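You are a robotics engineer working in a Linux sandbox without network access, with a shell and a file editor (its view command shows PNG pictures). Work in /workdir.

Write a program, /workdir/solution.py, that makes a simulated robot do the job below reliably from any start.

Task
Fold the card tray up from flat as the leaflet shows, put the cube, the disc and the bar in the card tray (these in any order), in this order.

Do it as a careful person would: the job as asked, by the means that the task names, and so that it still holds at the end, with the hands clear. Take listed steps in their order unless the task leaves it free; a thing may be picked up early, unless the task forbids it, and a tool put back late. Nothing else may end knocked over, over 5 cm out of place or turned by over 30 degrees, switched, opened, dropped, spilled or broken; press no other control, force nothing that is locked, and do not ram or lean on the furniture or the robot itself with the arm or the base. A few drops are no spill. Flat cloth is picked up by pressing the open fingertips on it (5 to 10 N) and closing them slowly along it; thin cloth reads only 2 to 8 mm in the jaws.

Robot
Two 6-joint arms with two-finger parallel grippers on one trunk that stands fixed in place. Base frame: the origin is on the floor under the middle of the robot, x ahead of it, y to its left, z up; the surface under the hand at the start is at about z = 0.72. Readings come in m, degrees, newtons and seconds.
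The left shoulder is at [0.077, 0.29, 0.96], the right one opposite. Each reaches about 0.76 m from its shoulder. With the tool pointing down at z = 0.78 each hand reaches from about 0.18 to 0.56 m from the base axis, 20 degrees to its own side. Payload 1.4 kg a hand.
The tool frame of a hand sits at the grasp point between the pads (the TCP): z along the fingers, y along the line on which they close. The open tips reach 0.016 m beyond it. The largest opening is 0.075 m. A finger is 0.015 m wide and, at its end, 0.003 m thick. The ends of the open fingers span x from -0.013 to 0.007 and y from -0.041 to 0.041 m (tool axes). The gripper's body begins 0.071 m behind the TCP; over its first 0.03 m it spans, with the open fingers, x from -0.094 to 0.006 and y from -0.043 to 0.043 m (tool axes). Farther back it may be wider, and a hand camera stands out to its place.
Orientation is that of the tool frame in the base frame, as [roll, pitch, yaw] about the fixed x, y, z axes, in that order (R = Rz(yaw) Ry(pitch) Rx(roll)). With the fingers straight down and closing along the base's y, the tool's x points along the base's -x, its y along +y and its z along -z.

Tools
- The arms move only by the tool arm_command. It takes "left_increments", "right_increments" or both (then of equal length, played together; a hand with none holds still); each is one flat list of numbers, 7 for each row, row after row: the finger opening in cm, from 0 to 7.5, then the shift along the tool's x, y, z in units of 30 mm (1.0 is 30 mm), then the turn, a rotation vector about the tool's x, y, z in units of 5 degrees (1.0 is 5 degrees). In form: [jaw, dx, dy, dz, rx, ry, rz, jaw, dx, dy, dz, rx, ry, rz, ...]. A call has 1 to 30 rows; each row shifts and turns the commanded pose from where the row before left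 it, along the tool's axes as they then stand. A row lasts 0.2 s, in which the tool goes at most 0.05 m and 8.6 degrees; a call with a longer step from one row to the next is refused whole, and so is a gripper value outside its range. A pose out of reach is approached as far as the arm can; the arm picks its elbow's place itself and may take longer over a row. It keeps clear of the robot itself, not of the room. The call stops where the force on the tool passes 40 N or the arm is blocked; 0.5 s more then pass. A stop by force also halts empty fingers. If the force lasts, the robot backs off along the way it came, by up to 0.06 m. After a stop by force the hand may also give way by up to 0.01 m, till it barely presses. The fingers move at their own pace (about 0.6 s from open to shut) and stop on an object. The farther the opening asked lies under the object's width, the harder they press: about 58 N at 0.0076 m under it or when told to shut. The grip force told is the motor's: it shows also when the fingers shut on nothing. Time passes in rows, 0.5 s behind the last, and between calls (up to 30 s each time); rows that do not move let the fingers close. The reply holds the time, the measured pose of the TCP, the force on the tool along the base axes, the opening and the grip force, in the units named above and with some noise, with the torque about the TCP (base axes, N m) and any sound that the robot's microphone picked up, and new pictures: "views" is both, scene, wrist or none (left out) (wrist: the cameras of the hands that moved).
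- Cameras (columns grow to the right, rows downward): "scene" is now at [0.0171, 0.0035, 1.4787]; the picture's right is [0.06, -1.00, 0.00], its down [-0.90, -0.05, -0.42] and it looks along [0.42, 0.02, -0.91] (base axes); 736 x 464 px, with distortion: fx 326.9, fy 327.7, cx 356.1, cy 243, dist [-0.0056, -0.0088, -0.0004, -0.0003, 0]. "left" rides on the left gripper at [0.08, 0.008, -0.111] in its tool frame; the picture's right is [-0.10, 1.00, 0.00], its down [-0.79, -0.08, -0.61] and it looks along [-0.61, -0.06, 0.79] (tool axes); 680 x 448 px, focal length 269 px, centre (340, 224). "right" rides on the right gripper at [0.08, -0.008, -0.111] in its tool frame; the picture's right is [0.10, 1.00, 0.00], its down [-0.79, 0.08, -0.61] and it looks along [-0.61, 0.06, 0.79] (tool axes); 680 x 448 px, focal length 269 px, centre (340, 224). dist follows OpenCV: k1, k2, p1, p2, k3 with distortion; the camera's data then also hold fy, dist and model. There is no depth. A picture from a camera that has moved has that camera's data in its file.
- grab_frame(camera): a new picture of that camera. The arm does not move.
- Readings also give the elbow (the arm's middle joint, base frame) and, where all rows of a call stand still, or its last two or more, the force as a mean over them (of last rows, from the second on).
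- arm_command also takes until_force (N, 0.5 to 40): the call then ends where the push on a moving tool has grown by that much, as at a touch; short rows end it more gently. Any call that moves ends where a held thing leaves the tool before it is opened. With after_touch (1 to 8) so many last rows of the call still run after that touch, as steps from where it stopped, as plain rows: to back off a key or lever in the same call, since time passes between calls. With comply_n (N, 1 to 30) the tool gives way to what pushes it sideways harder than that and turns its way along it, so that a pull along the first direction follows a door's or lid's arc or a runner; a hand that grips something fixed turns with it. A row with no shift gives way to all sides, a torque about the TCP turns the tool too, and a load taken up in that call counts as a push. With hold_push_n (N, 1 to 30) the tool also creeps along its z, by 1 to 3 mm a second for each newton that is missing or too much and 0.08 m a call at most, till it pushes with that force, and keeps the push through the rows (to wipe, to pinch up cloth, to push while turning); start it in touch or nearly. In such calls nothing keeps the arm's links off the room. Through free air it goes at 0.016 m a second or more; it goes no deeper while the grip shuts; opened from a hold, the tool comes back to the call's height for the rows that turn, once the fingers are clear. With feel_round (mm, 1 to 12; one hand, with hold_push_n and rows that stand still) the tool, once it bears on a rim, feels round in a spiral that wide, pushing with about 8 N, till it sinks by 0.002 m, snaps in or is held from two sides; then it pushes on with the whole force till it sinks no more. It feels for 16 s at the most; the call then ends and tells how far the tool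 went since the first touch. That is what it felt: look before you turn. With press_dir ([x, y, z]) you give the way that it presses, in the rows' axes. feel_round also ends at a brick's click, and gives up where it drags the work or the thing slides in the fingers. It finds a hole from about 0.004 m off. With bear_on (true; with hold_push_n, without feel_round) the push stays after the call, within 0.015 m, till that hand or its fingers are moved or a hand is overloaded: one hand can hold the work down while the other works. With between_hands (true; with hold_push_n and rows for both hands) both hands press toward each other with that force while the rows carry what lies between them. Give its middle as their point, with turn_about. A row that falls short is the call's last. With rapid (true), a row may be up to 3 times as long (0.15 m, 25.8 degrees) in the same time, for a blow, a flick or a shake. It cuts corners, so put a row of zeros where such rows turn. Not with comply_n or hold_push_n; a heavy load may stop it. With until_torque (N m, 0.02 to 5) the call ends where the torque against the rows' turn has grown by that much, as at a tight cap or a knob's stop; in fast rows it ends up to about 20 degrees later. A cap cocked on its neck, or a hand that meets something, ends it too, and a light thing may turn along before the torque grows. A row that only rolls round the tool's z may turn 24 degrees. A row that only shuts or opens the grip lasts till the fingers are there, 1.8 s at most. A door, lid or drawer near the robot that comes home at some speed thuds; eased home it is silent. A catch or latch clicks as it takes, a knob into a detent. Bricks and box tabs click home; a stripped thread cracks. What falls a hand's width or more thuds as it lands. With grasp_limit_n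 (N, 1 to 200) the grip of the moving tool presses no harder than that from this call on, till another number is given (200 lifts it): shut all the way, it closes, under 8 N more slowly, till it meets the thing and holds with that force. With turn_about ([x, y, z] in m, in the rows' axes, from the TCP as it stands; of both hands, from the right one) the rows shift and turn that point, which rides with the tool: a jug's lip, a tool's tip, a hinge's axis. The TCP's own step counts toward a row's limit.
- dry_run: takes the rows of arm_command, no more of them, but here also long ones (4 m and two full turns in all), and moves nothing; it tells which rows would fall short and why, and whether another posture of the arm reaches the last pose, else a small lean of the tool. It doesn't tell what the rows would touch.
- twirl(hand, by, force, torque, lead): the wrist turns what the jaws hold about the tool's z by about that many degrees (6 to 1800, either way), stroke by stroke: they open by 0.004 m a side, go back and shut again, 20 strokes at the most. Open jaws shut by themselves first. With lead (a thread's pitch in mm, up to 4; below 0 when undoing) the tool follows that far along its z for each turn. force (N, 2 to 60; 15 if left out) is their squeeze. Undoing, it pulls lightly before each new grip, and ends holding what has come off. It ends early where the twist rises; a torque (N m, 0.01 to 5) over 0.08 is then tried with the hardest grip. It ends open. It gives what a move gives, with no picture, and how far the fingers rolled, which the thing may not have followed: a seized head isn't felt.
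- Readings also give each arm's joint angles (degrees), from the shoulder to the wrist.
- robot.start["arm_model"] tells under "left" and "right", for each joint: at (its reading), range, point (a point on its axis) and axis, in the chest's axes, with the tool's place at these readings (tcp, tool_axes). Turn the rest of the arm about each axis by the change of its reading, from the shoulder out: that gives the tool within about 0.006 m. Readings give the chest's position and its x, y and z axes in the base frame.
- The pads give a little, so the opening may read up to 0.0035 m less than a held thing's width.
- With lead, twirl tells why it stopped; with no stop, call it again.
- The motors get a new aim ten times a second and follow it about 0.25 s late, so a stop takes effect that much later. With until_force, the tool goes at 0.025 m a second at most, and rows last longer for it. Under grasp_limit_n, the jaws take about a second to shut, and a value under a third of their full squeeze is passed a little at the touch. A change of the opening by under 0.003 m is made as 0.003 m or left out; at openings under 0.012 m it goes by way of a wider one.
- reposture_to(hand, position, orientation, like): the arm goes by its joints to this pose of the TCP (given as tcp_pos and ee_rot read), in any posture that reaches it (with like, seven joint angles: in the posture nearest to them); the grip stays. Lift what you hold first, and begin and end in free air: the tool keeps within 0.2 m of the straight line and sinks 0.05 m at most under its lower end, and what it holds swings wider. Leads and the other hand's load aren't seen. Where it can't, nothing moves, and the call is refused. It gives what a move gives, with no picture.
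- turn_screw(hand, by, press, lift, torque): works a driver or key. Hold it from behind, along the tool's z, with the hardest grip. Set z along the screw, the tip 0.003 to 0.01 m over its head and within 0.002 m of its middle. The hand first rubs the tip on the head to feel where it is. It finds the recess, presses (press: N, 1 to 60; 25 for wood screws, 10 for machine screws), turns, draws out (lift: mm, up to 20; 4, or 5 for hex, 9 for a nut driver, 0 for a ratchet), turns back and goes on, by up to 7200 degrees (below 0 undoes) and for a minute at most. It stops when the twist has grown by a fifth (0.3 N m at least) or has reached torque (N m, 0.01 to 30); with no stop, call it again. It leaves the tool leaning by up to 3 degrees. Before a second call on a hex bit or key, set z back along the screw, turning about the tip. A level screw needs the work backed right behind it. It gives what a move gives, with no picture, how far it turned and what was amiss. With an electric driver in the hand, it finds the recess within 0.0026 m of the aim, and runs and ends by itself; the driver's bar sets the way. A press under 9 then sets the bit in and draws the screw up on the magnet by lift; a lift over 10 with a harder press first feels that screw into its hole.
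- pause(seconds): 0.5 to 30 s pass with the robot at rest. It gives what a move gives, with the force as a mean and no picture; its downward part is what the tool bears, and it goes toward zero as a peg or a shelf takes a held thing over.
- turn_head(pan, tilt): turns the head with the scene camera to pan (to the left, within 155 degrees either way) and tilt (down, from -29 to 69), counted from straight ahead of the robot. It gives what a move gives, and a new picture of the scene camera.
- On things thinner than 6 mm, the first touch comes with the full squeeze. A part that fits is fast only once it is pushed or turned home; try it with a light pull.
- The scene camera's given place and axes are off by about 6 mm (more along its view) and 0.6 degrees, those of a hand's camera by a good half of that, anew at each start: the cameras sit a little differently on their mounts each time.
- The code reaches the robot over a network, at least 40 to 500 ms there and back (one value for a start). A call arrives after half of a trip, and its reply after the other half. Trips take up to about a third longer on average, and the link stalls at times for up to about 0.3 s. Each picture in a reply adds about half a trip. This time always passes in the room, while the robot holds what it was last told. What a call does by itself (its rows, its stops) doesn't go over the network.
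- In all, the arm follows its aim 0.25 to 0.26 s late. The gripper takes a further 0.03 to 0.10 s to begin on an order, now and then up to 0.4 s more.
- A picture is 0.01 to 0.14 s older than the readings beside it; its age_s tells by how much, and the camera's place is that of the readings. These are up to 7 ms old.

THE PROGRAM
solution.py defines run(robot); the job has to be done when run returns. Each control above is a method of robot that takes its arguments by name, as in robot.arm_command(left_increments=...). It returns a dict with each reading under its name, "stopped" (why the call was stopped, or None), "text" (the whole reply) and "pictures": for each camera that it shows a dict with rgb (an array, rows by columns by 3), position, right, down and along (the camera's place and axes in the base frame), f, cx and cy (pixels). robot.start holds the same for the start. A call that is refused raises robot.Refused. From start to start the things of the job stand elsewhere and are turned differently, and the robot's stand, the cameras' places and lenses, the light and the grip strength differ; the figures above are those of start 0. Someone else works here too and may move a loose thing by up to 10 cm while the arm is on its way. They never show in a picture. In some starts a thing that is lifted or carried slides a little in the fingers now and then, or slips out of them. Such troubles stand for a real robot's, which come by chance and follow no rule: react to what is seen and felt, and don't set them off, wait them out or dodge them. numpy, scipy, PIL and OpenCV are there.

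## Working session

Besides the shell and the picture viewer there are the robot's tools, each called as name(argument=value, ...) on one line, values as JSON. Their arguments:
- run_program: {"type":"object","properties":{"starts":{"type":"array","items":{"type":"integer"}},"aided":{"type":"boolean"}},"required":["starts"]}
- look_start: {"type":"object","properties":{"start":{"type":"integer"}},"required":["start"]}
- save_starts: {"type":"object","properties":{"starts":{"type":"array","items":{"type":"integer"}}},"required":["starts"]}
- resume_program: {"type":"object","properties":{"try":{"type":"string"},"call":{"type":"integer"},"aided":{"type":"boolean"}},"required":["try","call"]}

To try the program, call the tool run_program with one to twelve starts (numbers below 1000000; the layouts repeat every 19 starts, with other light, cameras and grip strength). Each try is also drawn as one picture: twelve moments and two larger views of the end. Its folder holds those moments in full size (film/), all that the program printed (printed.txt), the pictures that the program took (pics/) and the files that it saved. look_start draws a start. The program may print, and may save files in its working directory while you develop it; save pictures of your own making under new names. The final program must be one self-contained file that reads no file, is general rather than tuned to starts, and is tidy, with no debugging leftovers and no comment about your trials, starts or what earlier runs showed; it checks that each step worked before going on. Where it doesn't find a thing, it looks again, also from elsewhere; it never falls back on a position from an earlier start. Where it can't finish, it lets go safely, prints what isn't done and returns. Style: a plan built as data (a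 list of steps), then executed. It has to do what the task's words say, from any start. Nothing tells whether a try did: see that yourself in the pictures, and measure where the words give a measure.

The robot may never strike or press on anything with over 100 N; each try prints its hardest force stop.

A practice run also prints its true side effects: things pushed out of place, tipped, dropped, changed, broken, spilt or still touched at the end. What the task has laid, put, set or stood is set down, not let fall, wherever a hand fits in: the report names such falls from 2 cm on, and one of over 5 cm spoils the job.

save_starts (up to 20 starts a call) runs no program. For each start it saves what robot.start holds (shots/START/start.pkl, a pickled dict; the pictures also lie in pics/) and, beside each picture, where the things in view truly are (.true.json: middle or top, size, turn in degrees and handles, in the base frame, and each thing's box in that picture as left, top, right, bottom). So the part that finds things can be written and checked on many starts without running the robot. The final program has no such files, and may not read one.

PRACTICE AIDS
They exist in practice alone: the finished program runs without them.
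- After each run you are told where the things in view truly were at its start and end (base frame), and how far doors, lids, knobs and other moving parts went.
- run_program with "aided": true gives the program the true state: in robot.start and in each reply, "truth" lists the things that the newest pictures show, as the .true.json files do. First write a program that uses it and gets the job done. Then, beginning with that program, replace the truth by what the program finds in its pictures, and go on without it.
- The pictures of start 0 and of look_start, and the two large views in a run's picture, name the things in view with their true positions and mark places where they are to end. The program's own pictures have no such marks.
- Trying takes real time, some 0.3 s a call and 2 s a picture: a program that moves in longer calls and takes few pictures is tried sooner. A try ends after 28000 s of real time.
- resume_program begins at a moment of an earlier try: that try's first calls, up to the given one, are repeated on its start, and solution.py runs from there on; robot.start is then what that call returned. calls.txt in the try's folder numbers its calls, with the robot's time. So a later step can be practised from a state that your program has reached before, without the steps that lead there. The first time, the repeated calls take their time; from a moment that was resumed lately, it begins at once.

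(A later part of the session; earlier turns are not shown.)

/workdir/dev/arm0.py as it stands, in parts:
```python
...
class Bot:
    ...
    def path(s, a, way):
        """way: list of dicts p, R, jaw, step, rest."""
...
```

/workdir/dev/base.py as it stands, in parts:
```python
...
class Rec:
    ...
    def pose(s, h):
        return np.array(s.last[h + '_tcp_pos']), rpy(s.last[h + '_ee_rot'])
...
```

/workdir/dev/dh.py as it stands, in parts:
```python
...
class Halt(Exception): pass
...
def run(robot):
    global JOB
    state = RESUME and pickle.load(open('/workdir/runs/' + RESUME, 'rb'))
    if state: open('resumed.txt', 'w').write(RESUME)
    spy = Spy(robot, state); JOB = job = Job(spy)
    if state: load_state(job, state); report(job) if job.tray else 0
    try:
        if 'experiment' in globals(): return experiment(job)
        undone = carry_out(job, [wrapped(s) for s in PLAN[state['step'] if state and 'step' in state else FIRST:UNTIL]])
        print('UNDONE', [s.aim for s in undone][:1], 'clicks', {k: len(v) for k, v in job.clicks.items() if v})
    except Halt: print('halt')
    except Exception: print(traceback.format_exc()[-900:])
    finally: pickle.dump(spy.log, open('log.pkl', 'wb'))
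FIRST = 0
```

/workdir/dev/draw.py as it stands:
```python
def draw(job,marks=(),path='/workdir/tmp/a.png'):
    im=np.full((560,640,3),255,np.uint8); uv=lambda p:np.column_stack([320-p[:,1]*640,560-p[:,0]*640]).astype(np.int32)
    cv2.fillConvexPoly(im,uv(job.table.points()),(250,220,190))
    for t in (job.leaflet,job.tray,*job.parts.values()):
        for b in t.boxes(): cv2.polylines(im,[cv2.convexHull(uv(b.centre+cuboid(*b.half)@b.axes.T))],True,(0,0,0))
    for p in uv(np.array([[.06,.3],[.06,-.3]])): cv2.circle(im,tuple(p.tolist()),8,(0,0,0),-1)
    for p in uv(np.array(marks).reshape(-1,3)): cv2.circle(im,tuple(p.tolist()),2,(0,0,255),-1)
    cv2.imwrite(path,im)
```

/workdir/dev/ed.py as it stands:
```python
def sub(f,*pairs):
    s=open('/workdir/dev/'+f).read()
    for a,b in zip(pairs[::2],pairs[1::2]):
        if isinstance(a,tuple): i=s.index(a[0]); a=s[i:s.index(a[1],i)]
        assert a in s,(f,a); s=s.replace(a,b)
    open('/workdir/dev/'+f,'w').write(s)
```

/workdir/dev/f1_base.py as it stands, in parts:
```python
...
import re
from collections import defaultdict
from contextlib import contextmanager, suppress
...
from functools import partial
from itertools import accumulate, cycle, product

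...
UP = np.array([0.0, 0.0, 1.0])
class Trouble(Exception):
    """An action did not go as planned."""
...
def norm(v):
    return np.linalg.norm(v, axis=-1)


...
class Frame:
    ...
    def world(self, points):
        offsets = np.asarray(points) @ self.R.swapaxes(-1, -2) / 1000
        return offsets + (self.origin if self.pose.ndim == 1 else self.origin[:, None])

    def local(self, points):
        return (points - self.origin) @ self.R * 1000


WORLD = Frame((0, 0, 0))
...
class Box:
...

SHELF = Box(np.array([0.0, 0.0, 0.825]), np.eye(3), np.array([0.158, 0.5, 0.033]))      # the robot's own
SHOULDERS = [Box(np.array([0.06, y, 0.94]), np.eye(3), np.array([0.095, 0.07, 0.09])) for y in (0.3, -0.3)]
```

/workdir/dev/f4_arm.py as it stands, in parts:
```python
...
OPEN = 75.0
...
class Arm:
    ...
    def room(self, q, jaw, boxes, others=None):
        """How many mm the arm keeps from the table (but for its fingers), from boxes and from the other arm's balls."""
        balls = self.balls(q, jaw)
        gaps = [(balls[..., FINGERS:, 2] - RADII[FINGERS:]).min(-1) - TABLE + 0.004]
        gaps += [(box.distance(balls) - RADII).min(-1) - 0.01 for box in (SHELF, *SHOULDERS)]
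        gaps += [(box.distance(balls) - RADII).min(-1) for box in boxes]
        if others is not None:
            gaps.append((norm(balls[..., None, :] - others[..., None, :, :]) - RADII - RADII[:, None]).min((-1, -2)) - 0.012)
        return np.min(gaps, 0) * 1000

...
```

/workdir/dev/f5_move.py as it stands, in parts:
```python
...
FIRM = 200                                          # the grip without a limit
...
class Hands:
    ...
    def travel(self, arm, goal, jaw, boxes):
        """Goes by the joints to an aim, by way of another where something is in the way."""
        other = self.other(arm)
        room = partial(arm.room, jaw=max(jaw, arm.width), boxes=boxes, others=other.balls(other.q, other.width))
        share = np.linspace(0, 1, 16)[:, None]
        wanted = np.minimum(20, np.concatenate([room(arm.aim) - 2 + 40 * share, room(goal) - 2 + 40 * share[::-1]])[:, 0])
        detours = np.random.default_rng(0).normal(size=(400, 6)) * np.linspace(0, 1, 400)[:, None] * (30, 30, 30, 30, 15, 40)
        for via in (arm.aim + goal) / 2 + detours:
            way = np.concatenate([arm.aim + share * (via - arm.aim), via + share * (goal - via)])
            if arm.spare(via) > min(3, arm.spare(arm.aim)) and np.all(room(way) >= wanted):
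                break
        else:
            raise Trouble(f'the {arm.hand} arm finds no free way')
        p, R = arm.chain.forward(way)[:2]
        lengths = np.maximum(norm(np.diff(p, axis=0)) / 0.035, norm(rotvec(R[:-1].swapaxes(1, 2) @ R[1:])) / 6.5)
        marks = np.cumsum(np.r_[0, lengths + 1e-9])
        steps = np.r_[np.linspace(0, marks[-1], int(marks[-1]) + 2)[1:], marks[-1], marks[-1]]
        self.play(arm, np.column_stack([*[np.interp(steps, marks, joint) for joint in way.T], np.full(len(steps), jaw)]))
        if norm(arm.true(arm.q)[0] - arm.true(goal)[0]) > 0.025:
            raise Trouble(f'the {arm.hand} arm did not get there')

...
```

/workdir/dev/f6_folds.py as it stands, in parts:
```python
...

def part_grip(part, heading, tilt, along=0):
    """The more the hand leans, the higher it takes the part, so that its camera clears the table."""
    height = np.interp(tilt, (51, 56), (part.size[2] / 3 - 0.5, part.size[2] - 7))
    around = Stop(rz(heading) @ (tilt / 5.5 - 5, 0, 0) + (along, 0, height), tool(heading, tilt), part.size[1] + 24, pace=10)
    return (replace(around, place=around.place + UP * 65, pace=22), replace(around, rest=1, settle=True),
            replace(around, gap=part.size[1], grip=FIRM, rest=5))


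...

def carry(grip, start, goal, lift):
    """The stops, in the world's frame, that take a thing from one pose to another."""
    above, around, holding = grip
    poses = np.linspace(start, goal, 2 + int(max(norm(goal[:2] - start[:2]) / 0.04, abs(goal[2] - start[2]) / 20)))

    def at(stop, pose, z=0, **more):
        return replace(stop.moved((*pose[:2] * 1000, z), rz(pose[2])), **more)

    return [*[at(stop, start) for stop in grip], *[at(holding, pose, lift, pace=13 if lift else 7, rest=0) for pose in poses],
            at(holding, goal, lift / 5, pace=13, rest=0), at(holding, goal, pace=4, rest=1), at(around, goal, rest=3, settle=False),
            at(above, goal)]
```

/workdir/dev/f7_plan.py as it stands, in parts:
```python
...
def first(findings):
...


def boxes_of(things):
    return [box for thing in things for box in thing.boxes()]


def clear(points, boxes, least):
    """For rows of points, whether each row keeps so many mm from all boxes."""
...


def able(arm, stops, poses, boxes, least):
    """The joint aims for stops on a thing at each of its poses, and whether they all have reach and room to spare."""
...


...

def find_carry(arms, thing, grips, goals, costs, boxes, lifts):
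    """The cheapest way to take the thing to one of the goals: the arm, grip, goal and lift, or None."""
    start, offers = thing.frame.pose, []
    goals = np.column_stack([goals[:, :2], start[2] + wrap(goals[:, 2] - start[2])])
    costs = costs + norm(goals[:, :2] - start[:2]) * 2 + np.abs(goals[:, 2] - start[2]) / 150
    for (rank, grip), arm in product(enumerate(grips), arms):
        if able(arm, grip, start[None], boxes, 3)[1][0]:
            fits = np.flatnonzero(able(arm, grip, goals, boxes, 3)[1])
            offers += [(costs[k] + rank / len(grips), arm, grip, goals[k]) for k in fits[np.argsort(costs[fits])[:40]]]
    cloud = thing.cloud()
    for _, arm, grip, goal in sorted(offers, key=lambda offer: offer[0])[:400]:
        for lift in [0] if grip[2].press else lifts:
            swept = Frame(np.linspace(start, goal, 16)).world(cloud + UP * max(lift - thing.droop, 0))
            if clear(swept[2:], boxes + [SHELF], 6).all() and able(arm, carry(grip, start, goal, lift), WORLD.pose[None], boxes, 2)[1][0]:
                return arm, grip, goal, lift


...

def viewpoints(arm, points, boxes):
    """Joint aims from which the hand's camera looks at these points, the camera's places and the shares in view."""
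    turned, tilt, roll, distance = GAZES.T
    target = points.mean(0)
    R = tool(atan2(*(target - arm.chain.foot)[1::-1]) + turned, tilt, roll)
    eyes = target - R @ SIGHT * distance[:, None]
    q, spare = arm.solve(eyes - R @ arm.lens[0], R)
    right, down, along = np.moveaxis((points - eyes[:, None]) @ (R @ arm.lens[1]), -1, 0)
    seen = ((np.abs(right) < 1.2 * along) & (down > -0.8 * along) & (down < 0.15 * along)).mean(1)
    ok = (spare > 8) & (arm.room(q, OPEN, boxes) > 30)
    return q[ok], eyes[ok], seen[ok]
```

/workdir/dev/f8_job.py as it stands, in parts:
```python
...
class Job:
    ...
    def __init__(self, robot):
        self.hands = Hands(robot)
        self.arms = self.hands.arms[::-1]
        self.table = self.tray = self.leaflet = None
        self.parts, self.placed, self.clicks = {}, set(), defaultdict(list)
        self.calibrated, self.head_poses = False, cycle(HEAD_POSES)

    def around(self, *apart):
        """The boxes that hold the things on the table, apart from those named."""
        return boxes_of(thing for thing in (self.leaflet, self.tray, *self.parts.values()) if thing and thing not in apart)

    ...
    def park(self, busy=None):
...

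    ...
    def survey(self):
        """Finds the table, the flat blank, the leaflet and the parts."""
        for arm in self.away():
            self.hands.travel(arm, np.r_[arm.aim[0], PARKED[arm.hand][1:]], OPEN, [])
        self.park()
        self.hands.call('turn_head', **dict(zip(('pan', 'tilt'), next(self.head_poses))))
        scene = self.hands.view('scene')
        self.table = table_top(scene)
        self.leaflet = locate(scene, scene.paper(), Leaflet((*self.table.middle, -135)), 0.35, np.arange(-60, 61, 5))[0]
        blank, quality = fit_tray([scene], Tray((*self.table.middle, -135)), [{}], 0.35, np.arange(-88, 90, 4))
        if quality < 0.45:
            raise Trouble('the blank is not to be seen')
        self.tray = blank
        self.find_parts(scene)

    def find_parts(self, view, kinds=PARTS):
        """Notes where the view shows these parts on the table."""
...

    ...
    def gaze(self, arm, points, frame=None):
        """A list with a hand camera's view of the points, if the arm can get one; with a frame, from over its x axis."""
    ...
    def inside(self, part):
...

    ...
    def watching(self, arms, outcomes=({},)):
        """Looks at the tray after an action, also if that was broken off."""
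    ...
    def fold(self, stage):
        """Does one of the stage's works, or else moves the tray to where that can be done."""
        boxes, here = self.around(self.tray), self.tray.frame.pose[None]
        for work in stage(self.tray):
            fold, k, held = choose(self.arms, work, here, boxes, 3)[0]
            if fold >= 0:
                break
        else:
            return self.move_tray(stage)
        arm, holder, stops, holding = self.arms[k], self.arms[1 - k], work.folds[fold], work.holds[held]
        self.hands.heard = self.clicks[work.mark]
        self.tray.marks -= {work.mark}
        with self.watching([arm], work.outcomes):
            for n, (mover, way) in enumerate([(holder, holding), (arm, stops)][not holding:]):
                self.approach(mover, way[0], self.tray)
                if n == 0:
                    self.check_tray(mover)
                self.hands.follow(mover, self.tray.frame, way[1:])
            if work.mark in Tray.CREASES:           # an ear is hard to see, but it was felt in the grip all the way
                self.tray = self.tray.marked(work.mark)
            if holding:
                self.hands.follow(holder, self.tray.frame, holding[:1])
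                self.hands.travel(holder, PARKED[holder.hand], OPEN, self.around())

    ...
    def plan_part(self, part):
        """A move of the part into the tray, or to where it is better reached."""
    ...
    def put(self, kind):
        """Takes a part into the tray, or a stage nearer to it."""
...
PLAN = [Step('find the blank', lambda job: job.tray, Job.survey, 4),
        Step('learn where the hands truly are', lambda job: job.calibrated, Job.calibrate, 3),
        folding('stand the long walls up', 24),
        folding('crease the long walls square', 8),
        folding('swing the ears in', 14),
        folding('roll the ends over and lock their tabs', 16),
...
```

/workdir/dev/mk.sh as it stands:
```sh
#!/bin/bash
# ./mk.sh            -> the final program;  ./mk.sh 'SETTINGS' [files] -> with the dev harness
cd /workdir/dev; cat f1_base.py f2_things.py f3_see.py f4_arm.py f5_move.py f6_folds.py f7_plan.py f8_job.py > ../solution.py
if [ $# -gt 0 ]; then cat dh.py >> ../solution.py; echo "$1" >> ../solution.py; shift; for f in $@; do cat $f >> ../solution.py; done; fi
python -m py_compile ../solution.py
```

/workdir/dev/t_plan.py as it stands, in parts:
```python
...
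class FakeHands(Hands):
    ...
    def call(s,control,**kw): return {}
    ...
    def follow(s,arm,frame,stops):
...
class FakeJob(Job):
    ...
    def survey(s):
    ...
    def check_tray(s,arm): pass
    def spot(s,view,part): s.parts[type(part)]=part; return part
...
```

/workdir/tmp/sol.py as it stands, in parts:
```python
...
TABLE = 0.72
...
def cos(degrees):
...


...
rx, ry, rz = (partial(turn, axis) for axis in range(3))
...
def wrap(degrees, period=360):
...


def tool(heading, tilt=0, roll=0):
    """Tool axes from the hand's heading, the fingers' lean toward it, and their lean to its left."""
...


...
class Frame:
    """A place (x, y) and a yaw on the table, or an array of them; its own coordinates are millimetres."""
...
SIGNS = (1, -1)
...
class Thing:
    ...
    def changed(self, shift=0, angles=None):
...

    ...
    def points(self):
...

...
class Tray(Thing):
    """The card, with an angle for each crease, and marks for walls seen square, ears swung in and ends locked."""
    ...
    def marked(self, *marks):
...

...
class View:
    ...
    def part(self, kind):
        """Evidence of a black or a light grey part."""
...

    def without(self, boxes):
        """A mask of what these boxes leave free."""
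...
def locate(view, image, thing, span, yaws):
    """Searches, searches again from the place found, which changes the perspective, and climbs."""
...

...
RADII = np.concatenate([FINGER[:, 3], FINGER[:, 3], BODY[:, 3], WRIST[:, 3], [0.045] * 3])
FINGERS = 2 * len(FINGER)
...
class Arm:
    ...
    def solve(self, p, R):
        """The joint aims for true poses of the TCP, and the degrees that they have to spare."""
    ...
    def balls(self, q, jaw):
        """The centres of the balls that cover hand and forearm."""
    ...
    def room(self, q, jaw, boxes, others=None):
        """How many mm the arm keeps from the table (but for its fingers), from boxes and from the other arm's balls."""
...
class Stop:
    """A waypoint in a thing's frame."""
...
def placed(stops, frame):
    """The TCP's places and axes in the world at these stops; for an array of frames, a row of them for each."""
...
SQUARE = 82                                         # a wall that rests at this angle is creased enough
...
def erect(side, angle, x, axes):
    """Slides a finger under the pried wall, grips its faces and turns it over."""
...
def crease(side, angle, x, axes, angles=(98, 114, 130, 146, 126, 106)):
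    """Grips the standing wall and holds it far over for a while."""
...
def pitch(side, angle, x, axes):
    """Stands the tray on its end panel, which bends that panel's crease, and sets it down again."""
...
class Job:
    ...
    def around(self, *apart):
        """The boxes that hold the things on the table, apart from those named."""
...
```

View /workdir/tmp/a.png

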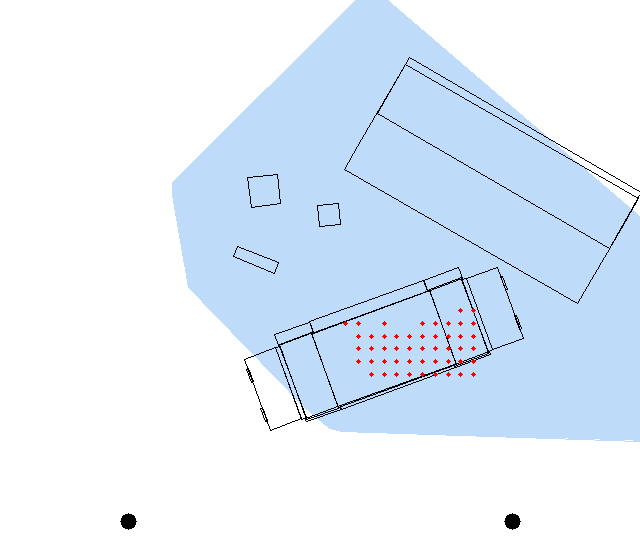

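```bash
cd /workdir/dev; cat > /workdir/tmp/q5.py <<'E'
import sys; sys.argv=sys.argv[:1]; sys.path.insert(0,'/workdir/dev')
from t_plan import *
job=FakeJob(1); job.survey(); arm=job.arms[0]
for name,st in (('crease',crease(1,72,0,tool(0,5))),('erect',erect(1,26,0,tool(0,5))),('pitch',pitch(1,87,60,tool(0,20)))):
    q=arm.solve(*placed(st,Frame((0.33,-0.2,-120))))[0]; b=arm.balls(q,np.array([s.gap for s in st])); print(name,(((b[:,FINGERS:,2]-RADII[FINGERS:]).min(-1)-TABLE+.004)*1000).min())
for n in (12,16,8,17):
    job=FakeJob(n); job.survey(); part=job.parts[Bar]; print(n,part.frame.pose)
    boxes=job.around(part,job.tray)
    for arm in job.arms:
      for spin in (0,15,-15,25,-25,35,-35):
        best=[]
        for h,t in product(range(-180,180,5),range(44,68)):
            if abs(wrap(h,180))>45: continue
            R=tool(h,t)@rz(spin); gap=40
            z=max(9,2.5+(gap/2+2)*abs(R[2,1]))
            if z+9*abs(R[2,1])>16.5: continue
            s=Stop(np.array([-23*np.sign(cos(h)),0,z]),R,gap)
            q,sp=arm.solve(*placed([s],part.frame)); room=arm.room(q,np.array([gap]),boxes)
            if room[0]>3: best.append((round(sp[0],1),h,t,round(z,1),round(room[0],1)))
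        if best and max(best)[0]>-25: print('  ',arm.hand,spin,[float(x) for x in max(best)])
E
python /workdir/tmp/q5.py
```

```text
crease 8.580623887502355
erect 47.61282659990762
pitch 26.381896443542605
12 [  0.735  -0.018 -59.   ]
   left 0 [-7.4, 35.0, 56.0, 9.0, 3.9]
   left 15 [-3.5, 30.0, 57.0, 9.0, 4.8]
   left -15 [-6.1, 40.0, 56.0, 9.0, 4.4]
   left 25 [5.9, 25.0, 60.0, 10.6, 3.1]
   left -25 [-1.4, 45.0, 57.0, 10.3, 5.4]
   left 35 [-14.5, 25.0, 51.0, 12.3, 36.5]
   left -35 [-14.5, 45.0, 51.0, 12.3, 29.4]
16 [ 0.707  0.012 88.   ]
   right 0 [1.6, -45.0, 56.0, 9.0, 3.1]
   right 15 [-2.5, -45.0, 56.0, 9.0, 4.0]
   right -15 [9.3, -45.0, 57.0, 9.0, 4.4]
   right 25 [-2.0, -45.0, 57.0, 10.3, 5.5]
   right -25 [20.0, -45.0, 60.0, 10.6, 3.1]
   right 35 [-18.9, -45.0, 51.0, 12.3, 29.6]
   right -35 [2.2, -45.0, 51.0, 12.3, 33.9]
   left 0 [2.9, -135.0, 56.0, 9.0, 3.1]
   left 15 [11.8, -135.0, 57.0, 9.0, 4.4]
   left -15 [-2.6, -135.0, 56.0, 9.0, 4.0]
   left 25 [22.4, -135.0, 60.0, 10.6, 3.1]
   left -25 [-3.1, -135.0, 57.0, 10.3, 5.6]
   left 35 [6.6, -135.0, 51.0, 12.3, 35.5]
   left -35 [-20.4, -135.0, 51.0, 12.3, 29.6]
8 [  0.725  -0.117 199.   ]
   right 0 [46.1, 175.0, 56.0, 9.0, 3.1]
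   right 15 [47.2, 170.0, 56.0, 9.0, 3.7]
   right -15 [48.4, -175.0, 57.0, 9.0, 4.4]
   right 25 [48.8, 170.0, 57.0, 10.3, 5.2]
   right -25 [49.1, -175.0, 59.0, 10.5, 3.1]
   right 35 [40.0, 165.0, 51.0, 12.3, 28.3]
   right -35 [39.9, -170.0, 51.0, 12.3, 4.0]
17 [  0.715   0.043 -47.   ]
   right 25 [-19.6, 45.0, 58.0, 10.4, 4.5]
   left 0 [27.5, 40.0, 56.0, 9.0, 3.1]
   left 15 [27.8, 40.0, 57.0, 9.0, 4.4]
   left -15 [27.4, 45.0, 56.0, 9.0, 3.7]
   left 25 [29.9, 40.0, 60.0, 10.6, 3.1]
   left -25 [26.8, 45.0, 57.0, 10.3, 5.2]
   left 35 [25.4, 20.0, 51.0, 12.3, 35.5]
   left -35 [24.9, 45.0, 51.0, 12.3, 19.9]
```

```bash
cd /workdir/dev; python - <<'E'
from ed import sub
sub('f1_base.py', """SHELF = Box(""", """TOP = Box(UP * (TABLE - 0.1), np.eye(3), np.array([1.5, 1.5, 0.1]))
SHELF = Box(""")
sub('f4_arm.py', '''"""How many mm the arm keeps from the table (but for its fingers), from boxes and from the other arm's balls."""
        balls = self.balls(q, jaw)
        gaps = [(balls[..., FINGERS:, 2] - RADII[FINGERS:]).min(-1) - TABLE + 0.004]
        gaps += [(box''', '''"""How many mm the arm keeps from the robot, from boxes and from the other arm's balls; 0 if its hand touches the table."""
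        balls = self.balls(q, jaw)
        gaps = [(balls[..., FINGERS:, 2] - RADII[FINGERS:]).min(-1) > TABLE - 0.001]
        gaps += [(box''')
sub('f5_move.py', "boxes=boxes, others=other", "boxes=boxes + [TOP], others=other")
sub('f7_plan.py', "arm.room(q, OPEN, boxes) > 30", "arm.room(q, OPEN, boxes + [TOP]) > 30")
sub('f6_folds.py', ('def part_grip(part', 'def carry('), '''def part_grip(part, heading, tilt, spin=0, along=0, play=24):
    """The more the hand leans, the higher it takes the part, so that its camera clears the table."""
    height = np.interp(tilt, (51, 56), (part.size[2] / 3 - 0.5, part.size[2] - 7))
    around = Stop(rz(heading) @ (tilt / 5.5 - 5, 0, 0) + (along, 0, height), tool(heading, tilt) @ rz(spin),
                  min(part.size[1] + play, OPEN), pace=10)
    return (replace(around, place=around.place + UP * 65, pace=22), replace(around, rest=1, settle=True),
            replace(around, gap=part.size[1], grip=FIRM, rest=5))


def part_grips(part):
    askew = [0] if isinstance(part, Disc) else [0, 15, -15]
    return [part_grip(part, heading + off, tilt)
            for tilt, off, heading in product((0, 12, 24, 34, 44, 51), askew, range(0, 360, max(part.period, 30)))]


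def far_grips(part):
    """Grips at the end of the arms' reach, by which a part may turn in the fingers; they only serve to fetch it nearer."""
    headings = sorted(range(0, 360, 5), key=lambda heading: abs(wrap(heading, part.period)))
    if not isinstance(part, Bar):
        return [part_grip(part, heading, tilt, play=OPEN) for tilt, heading in product((44, 51, 55), headings)]
    return [part_grip(part, heading, tilt, spin, -along * np.sign(cos(heading)), 24 if spin else 40)
            for tilt, spin, along in ((44, 0, 22), (51, 0, 22), (55, 0, 24), (57, 25, 26), (57, -25, 26), (60, 25, 28), (60, -25, 28))
            for heading in headings if abs(wrap(heading, 180)) <= 45]


''')
E
cat ed.py; grep -n "def carry" f6_folds.py
(python t_plan.py 1 12 2 3 4 5 6 7 8 9) 2>&1 | uniq > /workdir/tmp/p1.txt & (python t_plan.py 16 0 10 11 13 14 15 17 18) 2>&1 | uniq > /workdir/tmp/p2.txt; wait; cat /workdir/tmp/p1.txt /workdir/tmp/p2.txt
```

```text
def sub(f,*pairs):
    s=open('/workdir/dev/'+f).read()
    for a,b in zip(pairs[::2],pairs[1::2]):
        if isinstance(a,tuple): i=s.index(a[0]); a=s[i:s.index(a[1],i)]
        assert a in s,(f,a); s=s.replace(a,b)
    open('/workdir/dev/'+f,'w').write(s)
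253:def carry(grip, start, goal, lift):
1 [   0.28    -0.202 -126.   ] r:w+13 r:w+26 r:w-13 r:w-26 [r 0.35,-0.20,-126] r:w-72 [r 0.37,-0.10,-90] [l 0.33,-0.10,-70] l:w+72 l:w-87 [r 0.37,-0.18,-110] r:w+87 r:e++90 r:e+-90 l:e--90 [r 0.37,-0.04,-90] l:e-+90 r:o+31 r:o+90 l:o-31 l:o-90 l:part1 l:part2 r:part3 | ok 26s rows 3029
12 [   0.323   -0.147 -164.   ] r:w+13 r:w+26 r:w+72 r:w-13 r:w-26 r:w-72 r:w+87 r:w-87 [r 0.35,-0.12,-100] r:e++90 r:e+-90 l:e-+90 [r 0.41,-0.04,-100] l:e--90 r:o+31 r:o+90 l:o-31 l:o-90 l:part0 r:part1 r:part2 l:part3 | ok 23s rows 2878
2 [   0.429   -0.195 -111.   ] r:w+13 r:w+26 r:w-13 r:w-26 r:w-72 [r 0.37,-0.10,-50] l:w+72 l:w+87 l:w-87 r:e++90 r:e+-90 [r 0.43,-0.02,90] r:e-+90 r:e--90 l:o+31 l:o+90 r:o-31 r:o-90 l:part1 l:part1 l:part2 l:part3 | ok 23s rows 2825
3 [   0.375   -0.205 -137.   ] r:w+13 r:w+26 r:w-13 r:w-26 r:w-72 [r 0.37,-0.18,-130] r:w+72 r:w+87 r:w-87 r:e++90 l:e--90 [r 0.35,-0.16,-100] r:e+-90 [r 0.45,-0.10,130] r:e-+90 r:o+31 l:o+90 r:o-31 [r 0.45,-0.06,90] r:o-90 l:part1 r:part1 r:part2 l:part3 | ok 27s rows 2999
4 [   0.345   -0.142 -100.   ] r:w+13 r:w+26 r:w-13 r:w-26 [r 0.41,-0.14,-100] r:w-72 [r 0.37,-0.12,-50] l:w+72 l:w+87 l:w-87 r:e++90 r:e+-90 [r 0.37,-0.12,90] r:e-+90 r:e--90 r:o+31 l:o+90 r:o-31 r:o-90 l:part1 l:part2 l:part3 | ok 20s rows 2808
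5 [   0.341   -0.108 -114.   ] r:w+13 r:w+26 r:w+72 r:w-13 r:w-26 [r 0.29,-0.12,-80] [r 0.33,-0.06,60] r:w-72 r:w+87 r:w-87 l:e++90 l:e+-90 [l 0.37,-0.04,90] r:e-+90 r:e--90 l:o+31 l:o+90 r:o-31 r:o-90 l:part1 l:part2 r:part3 | ok 21s rows 2813
6 [   0.404   -0.052 -149.   ] r:w+13 r:w+26 r:w+72 r:w-13 r:w-26 r:w-72 r:w+87 r:w-87 l:e--90 [r 0.37,-0.04,-90] r:e++90 r:e+-90 l:e-+90 r:o+31 r:o+90 l:o-31 l:o-90 l:part1 l:part2 l:part3 | ok 15s rows 2766
7 [   0.305   -0.135 -102.   ] r:w+13 r:w+26 r:w+72 [r 0.33,-0.10,60] r:w-13 r:w-26 r:w-72 r:w+87 r:w-87 l:e++90 l:e+-90 r:e--90 [l 0.35,-0.12,90] r:e-+90 r:o+31 l:o+90 r:o-31 r:o-90 l:part1 l:part2 l:part3 | ok 21s rows 2718
8 [   0.332   -0.21  -168.   ] r:w+13 r:w+26 r:w+72 r:w-13 r:w-26 r:w-72 r:w+87 r:w-87 [r 0.43,-0.24,-120] r:e++90 r:e+-90 [r 0.37,-0.20,100] r:e-+90 r:e--90 r:o+31 l:o+90 r:o-31 r:o-90 r:part0 r:part1 r:part2 r:part3 | ok 17s rows 2758
9 [  0.442  -0.201 -99.   ] r:w+13 r:w+26 r:w-13 r:w-26 r:w-72 [r 0.37,-0.16,-60] l:w+72 l:w+87 l:w-87 r:e++90 r:e+-90 [r 0.33,-0.20,90] r:e-+90 r:e--90 r:o+31 l:o+90 r:o-31 r:o-90 r:part1 r:part2 r:part3 | ok 16s rows 2722
16 [   0.448   -0.158 -158.   ] r:w+13 r:w+26 r:w+72 r:w-13 r:w-26 r:w-72 r:w+87 r:w-87 [r 0.35,-0.12,-100] r:e++90 r:e+-90 l:e-+90 [r 0.37,-0.14,100] r:e--90 r:o+31 l:o+90 r:o-31 r:o-90 l:part0 r:part1 l:part2 l:part3 | ok 23s rows 2857
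0 [   0.326   -0.109 -165.   ] r:w+13 r:w+26 r:w+72 r:w-13 r:w-26 r:w-72 r:w+87 r:w-87 [r 0.35,-0.12,-100] r:e++90 r:e+-90 l:e-+90 [r 0.33,-0.10,90] r:e--90 r:o+31 l:o+90 r:o-31 r:o-90 l:part1 l:part2 l:part3 | ok 22s rows 2821
10 [   0.384   -0.102 -132.   ] r:w+13 r:w+26 r:w+72 r:w-13 r:w-26 r:w-72 r:w+87 r:w-87 l:e--90 [r 0.39,-0.12,-100] r:e++90 r:e+-90 [r 0.37,-0.20,100] r:e-+90 r:o+31 l:o+90 r:o-31 r:o-90 l:part1 l:part1 r:part2 r:part3 | ok 22s rows 2879
11 [   0.292   -0.041 -131.   ] r:w+13 r:w+26 r:w+72 r:w-13 r:w-26 [r 0.29,-0.22,-100] [r 0.31,-0.18,-100] [r 0.29,-0.22,-100] [r 0.31,-0.18,-100] [r 0.29,-0.22,-100] [r 0.31,-0.18,-100] [r 0.29,-0.22,-100] [r 0.31,-0.18,-100] [r 0.29,-0.22,-100] [r 0.31,-0.18,-100] [r 0.29,-0.22,-100] [r 0.31,-0.18,-100] [r 0.29,-0.22,-100] [r 0.31,-0.18,-100] [r 0.29,-0.22,-100] [r 0.31,-0.18,-100] [r 0.29,-0.22,-100] [r 0.31,-0.18,-100] [r 0.29,-0.22,-100] | UNDONE stand the long walls up 47s rows 1978
13 [   0.358   -0.118 -133.   ] r:w+13 r:w+26 r:w+72 r:w-13 r:w-26 r:w-72 r:w+87 r:w-87 l:e--90 [r 0.35,-0.12,-90] r:e++90 r:e+-90 l:e-+90 r:o+31 r:o+90 r:o-31 l:o-90 l:part1 l:part2 l:part3 | ok 15s rows 2646
14 [   0.396   -0.134 -122.   ] r:w+13 r:w+26 r:w+72 r:w-13 r:w-26 r:w-72 r:w+87 r:w-87 r:e++90 l:e--90 [r 0.39,-0.18,-110] r:e+-90 [r 0.35,-0.18,90] r:e-+90 r:o+31 l:o+90 r:o-31 r:o-90 r:part1 l:part1 r:part2 r:part3 | ok 21s rows 2916
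15 [   0.374   -0.175 -129.   ] r:w+13 r:w+26 r:w+72 r:w-13 r:w-26 r:w-72 r:w+87 r:w-87 r:e++90 l:e--90 [r 0.37,-0.18,-110] r:e+-90 [r 0.37,-0.20,100] r:e-+90 r:o+31 l:o+90 r:o-31 r:o-90 r:part1 l:part1 r:part2 r:part3 | ok 22s rows 2849
17 [   0.318   -0.131 -165.   ] r:w+13 r:w+26 r:w+72 r:w-13 r:w-26 r:w-72 r:w+87 r:w-87 [r 0.39,-0.20,-110] r:e++90 r:e+-90 l:e--90 [r 0.37,-0.22,100] r:e-+90 r:o+31 l:o+90 r:o-31 r:o-90 l:part0 r:part1 r:part2 r:part3 | ok 18s rows 2683
18 [   0.455   -0.091 -166.   ] r:w+13 r:w+26 r:w+72 r:w-13 r:w-26 r:w-72 r:w+87 r:w-87 [r 0.45,-0.00,-90] r:e++90 r:e+-90 l:e-+90 l:e--90 r:o+31 r:o+90 l:o-31 l:o-90 l:part0 l:part1 l:part1 l:part2 l:part2 r:part3 | ok 17s rows 3004
```

```bash
cd /workdir/runs/077_start2; ls | head -30; ls | wc -l; tail -25 printed.txt | cut -c1-250; tail -3 calls.txt | cut -c1-200; ls ../077_start2/*.txt ../077_start2/*.json
```

```text
calls.txt
film
film.png
fit_110.pkl
fit_138.pkl
fit_148.pkl
fit_172.pkl
fit_200.pkl
fit_210.pkl
fit_219.pkl
fit_228.pkl
fit_246.pkl
fit_262.pkl
fit_270.pkl
fit_286.pkl
fit_303.pkl
fit_319.pkl
fit_326.pkl
fit_335.pkl
fit_365.pkl
fit_374.pkl
fit_383.pkl
fit_392.pkl
fit_401.pkl
fit_410.pkl
fit_419.pkl
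fit_42.pkl
fit_428.pkl
fit_437.pkl
fit_446.pkl
81
392 t1346 roll q0.93 (0.384,-0.120,-89) err [-8.7 -2.2] -1 
roll the ends over and lock their tabs: the tray is not where it was
401 t1374 roll q0.93 (0.385,-0.120,-89) err [-8.4 -2.4] -1 
roll the ends over and lock their tabs: the tray is not where it was
410 t1401 roll q0.92 (0.384,-0.120,-89) err [-8.7 -2.2] -1 e-- 80/90 
roll the ends over and lock their tabs: the tray is not where it was
419 t1429 roll q0.93 (0.385,-0.120,-89) err [-8.5 -2.4] -1 
roll the ends over and lock their tabs: the tray is not where it was
428 t1457 roll q0.93 (0.385,-0.120,-89) err [-8.5 -2.4] -1 
roll the ends over and lock their tabs: the tray is not where it was
437 t1485 roll q0.93 (0.384,-0.120,-89) err [-8.7 -2.2] -1 
roll the ends over and lock their tabs: the tray is not where it was
446 t1513 roll q0.93 (0.385,-0.120,-89) err [-8.3 -2.4] -1 
roll the ends over and lock their tabs: the tray is not where it was
455 t1546 roll r12@448 q0.92 (0.385,-0.124,-89) err [-7.  -1.9] -0 w- 90/91 o- 29/27 
   [470] heard: click, click
482 t1634 roll r2@457 l37@461 q0.99 (0.384,-0.127,-89) err [-7.8 -6.6] -0 e-- 90/90 e-+ 90/90 o- 90/90 t- 90/92 i- 90/87 
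490 t1663 put l3@484 l14@485 q1.00 (0.383,-0.123,-89) err [-8.6 -3.2] -0 cube [-13.4  -9.4]8 disc [-15.4  -7.3]0 bar* [ 4.3 -3.7]1
   [496] stopped in row 7 (left hand): the held thing left the tool; the commanded pose is now the measured one
502 t1692 put l3@494 l11@495 q1.00 (0.383,-0.123,-89) err [-8.6 -3.1] -0 disc [-14.   -7.6]1 bar* [ 4.3 -3.7]1 cube [-13.8  -8.3]0
put the cube in the tray: the left arm was held up: stopped in row 7 (left hand): the held thing left the tool; the commanded pose is now the measured one
512 t1721 put l3@506 l11@507 q1.00 (0.383,-0.123,-89) err [-8.6 -3.3] -0 disc [-15.4  -7.3]0 bar* [ 4.3 -3.7]1 cube* [-8.5 -3.2]-1
520 t1748 put l3@514 l12@515 q1.00 (0.383,-0.123,-89) err [-8.6 -3.3] -0 bar* [ 4.3 -3.7]1 cube* [-8.5 -3.2]-1 disc [-12.5  -4.3]3
528 t1776 put r3@522 r9@523 q1.00 (0.383,-0.123,-89) err [-8.6 -3.2] -0 bar* [ 4.3 -3.7]1 cube* [-8.5 -3.2]-1 disc* [-11.2   0.4]2
UNDONE [] clicks {('locked', 1): 2, ('locked', -1): 2}
526 1770.2 s grab_frame
527 1775.7 s arm_command
528 1776.1 s grab_frame
../077_start2/calls.txt
../077_start2/printed.txtls: cannot access '../077_start2/*.json': No such file or directory
```

```bash
cd /workdir/dev; python - <<'E'
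from ed import sub
sub('f1_base.py', 'from collections import defaultdict', 'from collections import Counter, defaultdict',
    'from itertools import accumulate, cycle, product', 'from itertools import accumulate, chain, cycle, product')
sub('f7_plan.py', ('def find_carry(', 'def viewpoints('), '''def carries(arms, thing, grips, goals, costs, boxes, lifts):
    """Ways to take the thing to one of the goals, the cheapest first: the arm, grip, goal and lift."""
    start, offers = thing.frame.pose, []
    goals = np.column_stack([goals[:, :2], start[2] + wrap(goals[:, 2] - start[2])])
    costs = costs + norm(goals[:, :2] - start[:2]) * 2 + np.abs(goals[:, 2] - start[2]) / 150
    for (rank, grip), arm in product(enumerate(grips), arms):
        if able(arm, grip, start[None], boxes, 3)[1][0]:
            fits = np.flatnonzero(able(arm, grip, goals, boxes, 3)[1])
            offers += [(costs[k] + rank / len(grips), arm, grip, goals[k]) for k in fits[np.argsort(costs[fits])[:40]]]
    cloud = thing.cloud()
    for _, arm, grip, goal in sorted(offers, key=lambda offer: offer[0])[:400]:
        for lift in [0] if grip[2].press else lifts:
            swept = Frame(np.linspace(start, goal, 16)).world(cloud + UP * max(lift - thing.droop, 0))
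            if clear(swept[2:], boxes + [SHELF], 6).all() and able(arm, carry(grip, start, goal, lift), WORLD.pose[None], boxes, 2)[1][0]:
                yield arm, grip, goal, lift


def find_move(arms, thing, grips, goals, costs, stations, boxes, lifts, fetching=()):
    """A carry to one of the goals, or else to a station from which another carry leads there, or None."""
    direct = first(carries(arms, thing, grips, goals, costs, boxes, lifts))
    if direct:
        return direct
    onward, tried = np.full(len(stations), np.inf), [thing.frame.pose]
    for (rank, grip), arm in product(enumerate(grips), arms):
        if able(arm, grip, goals, boxes, 3)[1].any():
            left = np.flatnonzero(np.isinf(onward))
            onward[left[able(arm, grip, stations[left], boxes, 10)[1]]] = 2 * rank / len(grips)
    useful = np.isfinite(onward) & (apart(stations, thing.frame.pose) > 0.04)
    for move in chain(*[carries(arms, thing, ways, stations[useful], onward[useful], boxes, (25, *lifts)) for ways in (grips, fetching)]):
        if apart(move[2], tried).min() > 0.04:
            if first(carries(arms, thing.changed(move[2] - thing.frame.pose), grips, goals, costs, boxes, lifts)):
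                return move
            tried.append(move[2])


''', 'def boxes_of(', '''def apart(poses, others):
    return norm(wrap(poses - others) * (1, 1, 0.002))


def boxes_of(''')
sub('f8_job.py',
"self.parts, self.placed, self.clicks = {}, set(), defaultdict(list)", "self.parts, self.placed, self.clicks, self.tries = {}, set(), defaultdict(list), Counter()",
"def around(self, *apart):", "def around(self, *ignored):", "thing not in apart)", "thing not in ignored)",
('''                self.tray = tray.marked(*[('square\'''', "        raise Trouble('the tray is not to be seen')"), '''                self.note_tray(tray)
                return self.find_parts(scene)
''',
"    def seek(self, kind):", '''    def note_tray(self, tray):
        """An end counts as locked if it stands closed and has clicked twice, or stays so when it is pressed again."""
        for kind in self.placed:
            part = self.parts[kind]
            place = tray.frame.world(self.tray.frame.local(part.frame.origin))
            self.parts[kind] = kind((*place[:2], part.frame.yaw + tray.frame.yaw - self.tray.frame.yaw))
        closed = [('locked', end) for end in SIGNS if tray.angles['outer', end] > 75]
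        self.tray = tray.marked(*[('square', side) for side in SIGNS if tray.angles['wall', side] > SQUARE],
                                *[mark for mark in closed if len(self.clicks[mark]) + self.tries[mark] > 2])

    def seek(self, kind):''',
('''        """Searches the table for a part, with''', "        middle = np.r_"), '''        """Searches for a part with the scene camera turned anew, and then with the hands' cameras in the tray and on the table."""
        self.hands.call('turn_head', **dict(zip(('pan', 'tilt'), next(self.head_poses))))
        self.find_parts(self.hands.view('scene'))
        for arm in self.arms:
            for view in [] if kind in self.parts else self.gaze(arm, self.tray.points(), self.tray.frame):
                seen = self.spot(view, kind(self.tray.frame.pose), 0.09)
                self.parts |= {kind: seen} if self.inside(seen) else {}
            self.park()
''',
('    def spot(self, view, part):', '        return (seen.changed'), '''    def spot(self, view, part, span=0.04):
        """The part as a hand's camera shows it near its expected place, or None."""
        others = [other for kind, other in self.parts.items() if kind in self.placed]
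        evidence = view.part(part) * view.without(boxes_of(others))
        seen, score = locate(view, evidence, part, span, np.arange(-part.period / 2, part.period / 2, 7.5))
''',
"< (76, 48))", "< (90, 58))",
"        self.tray.marks -= {work.mark}\n", "        self.tray.marks -= {work.mark}\n",
"            if work.mark in Tray.CREASES: ", "            self.tries[work.mark] += 1\n            if work.mark in Tray.CREASES: ",
('''        move = find_move(self.arms, part, part_grips''', "    def put("), '''        return find_move(self.arms, part, part_grips(part), goals[fits], costs[fits], stations[free], boxes, (68,), far_grips(part))

''',
'"""A move of the part into the tray, or to where it is better reached."""', '"""A move of the part into the tray, or to where it is better reached, or None."""',
('''            arm, grip, goal, lift = self.plan_part(part)''', "            self.park(arm)"), '''            move = self.plan_part(part)
            if not move and self.inside(part):
                return self.placed.add(kind)
            if not move:
                del self.parts[kind]
                raise Trouble(f'the {kind.name} cannot be reached')
            arm, grip, goal, lift = move
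''',
('''        with self.watching([]):
            self.hands.follow(arm, WORLD, stops)''', "            seen = self.spot(self.hands.view(arm.hand), kind(goal))"), '''        with self.watching([]):
            self.hands.follow(arm, WORLD, stops[:-4])
            try:
                if self.inside(kind(goal)):
                    self.check_tray(arm)
            except Trouble:
                self.hands.follow(arm, WORLD, carry(grip, goal, seen.frame.pose, lift)[3:])
                raise
            self.hands.follow(arm, WORLD, stops[-4:])
            self.parts[kind] = kind(goal)
''')
sub('t_plan.py', "def spot(s,view,part):", "def spot(s,view,part,span=0):")
sub('dh.py', "class Halt(Exception): pass", """class Halt(Exception): pass
say, TRACE, SUMMARY = print, open('trace.txt', 'w'), []
def print(*a):
    say(*a, file=TRACE, flush=True); s = ' '.join(map(str, a))
    if any(s.startswith(p.aim + ':') for p in PLAN): SUMMARY.append(f"{JOB.hands.robot.n}:{s.split()[0]}:{s.split(': ', 1)[1][:60]}")
    elif s.startswith(('UNDONE', 'halt', 'Traceback')) or 'File' in s: SUMMARY.append(s)""",
"    finally: pickle.dump(spy.log, open('log.pkl', 'wb'))", "    finally: pickle.dump(spy.log, open('log.pkl', 'wb')); say(' | '.join(SUMMARY)[-700:], f'calls {spy.n} t {spy.t:.0f}')")
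E
sed -n '/def put(/,/^# ---/p' f8_job.py
(python t_plan.py 11 12 1 ) 2>&1 | uniq > /workdir/tmp/p1.txt & (python t_plan.py 5 18 2) 2>&1 | uniq > /workdir/tmp/p2.txt; wait; cat /workdir/tmp/p1.txt /workdir/tmp/p2.txt
```

```text
    def put(self, kind):
        """Takes a part into the tray, or a stage nearer to it."""
        if kind not in self.parts:
            self.seek(kind)
        for _ in range(3):
            if kind not in self.parts:
                raise Trouble(f'the {kind.name} is not to be seen')
            part = self.parts[kind]
            move = self.plan_part(part)
            if not move and self.inside(part):
                return self.placed.add(kind)
            if not move:
                del self.parts[kind]
                raise Trouble(f'the {kind.name} cannot be reached')
            arm, grip, goal, lift = move
            self.park(arm)
            self.approach(arm, grip[0], part)
            seen = self.spot(self.hands.view(arm.hand), part)
            self.parts.pop(kind)
            self.parts |= {kind: seen} if seen else {}
            if seen and norm(seen.points() - part.points()).max() < 0.012:
                break
        else:
            raise Trouble(f'the {kind.name} does not stay in its place')
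        stops = carry(grip, seen.frame.pose, goal, lift)
        with self.watching([]):
            self.hands.follow(arm, WORLD, stops[:-4])
            try:
                if self.inside(kind(goal)):
                    self.check_tray(arm)
            except Trouble:
                self.hands.follow(arm, WORLD, carry(grip, goal, seen.frame.pose, lift)[3:])
                raise
            self.hands.follow(arm, WORLD, stops[-4:])
            self.parts[kind] = kind(goal)
            seen = self.spot(self.hands.view(arm.hand), kind(goal))
            if self.inside(seen):
                self.parts[kind] = seen
                self.placed.add(kind)


# ---------------------------------------------------------------------------------------------------- the plan
11 [   0.292   -0.041 -131.   ] r:w+13 r:w+26 r:w+72 r:w-13 r:w-26 [r 0.37,-0.12,-120] r:w-72 r:w+87 r:w-87 r:e++90 l:e--90 [r 0.37,-0.04,-90] r:e+-90 l:e-+90 r:o+31 r:o+90 l:o-31 l:o-90 l:part1 l:part1 l:part2 l:part3 | ok 19s rows 2923
12 [   0.323   -0.147 -164.   ] r:w+13 r:w+26 r:w+72 r:w-13 r:w-26 r:w-72 r:w+87 r:w-87 [r 0.35,-0.12,-100] r:e++90 r:e+-90 l:e-+90 [r 0.41,-0.04,-100] l:e--90 r:o+31 r:o+90 l:o-31 l:o-90 l:part0 r:part1 r:part2 l:part3 | ok 22s rows 2878
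1 [   0.28    -0.202 -126.   ] r:w+13 r:w+26 r:w-13 r:w-26 [r 0.35,-0.20,-126] r:w-72 [r 0.37,-0.10,-90] [l 0.33,-0.10,-70] l:w+72 l:w-87 [r 0.37,-0.18,-110] r:w+87 r:e++90 r:e+-90 l:e--90 [r 0.37,-0.04,-90] l:e-+90 r:o+31 r:o+90 l:o-31 l:o-90 l:part1 l:part2 r:part3 | ok 23s rows 3029
5 [   0.341   -0.108 -114.   ] r:w+13 r:w+26 r:w+72 r:w-13 r:w-26 [r 0.29,-0.12,-80] [r 0.33,-0.06,60] r:w-72 r:w+87 r:w-87 l:e++90 l:e+-90 [l 0.37,-0.04,90] r:e-+90 r:e--90 l:o+31 l:o+90 r:o-31 r:o-90 l:part1 l:part2 r:part3 | ok 20s rows 2813
18 [   0.455   -0.091 -166.   ] r:w+13 r:w+26 r:w+72 r:w-13 r:w-26 r:w-72 r:w+87 r:w-87 [r 0.45,-0.00,-90] r:e++90 r:e+-90 l:e-+90 l:e--90 r:o+31 r:o+90 l:o-31 l:o-90 l:part0 l:part1 l:part1 l:part2 l:part2 r:part3 | ok 18s rows 3004
2 [   0.429   -0.195 -111.   ] r:w+13 r:w+26 r:w-13 r:w-26 r:w-72 [r 0.37,-0.10,-50] l:w+72 l:w+87 l:w-87 r:e++90 r:e+-90 [r 0.43,-0.02,90] r:e-+90 r:e--90 l:o+31 l:o+90 r:o-31 r:o-90 l:part1 l:part1 l:part2 l:part3 | ok 21s rows 2825
```

```bash
cd /workdir/dev; python - <<'E'
from ed import sub
sub('f8_job.py', "            self.tries[work.mark] += 1\n", "", """                    self.check_tray(mover)
""", """                    self.check_tray(mover)
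                    self.tries[work.mark] += 1
""")
E
./mk.sh 'FIRST=0'
```

```text
(no output)
```

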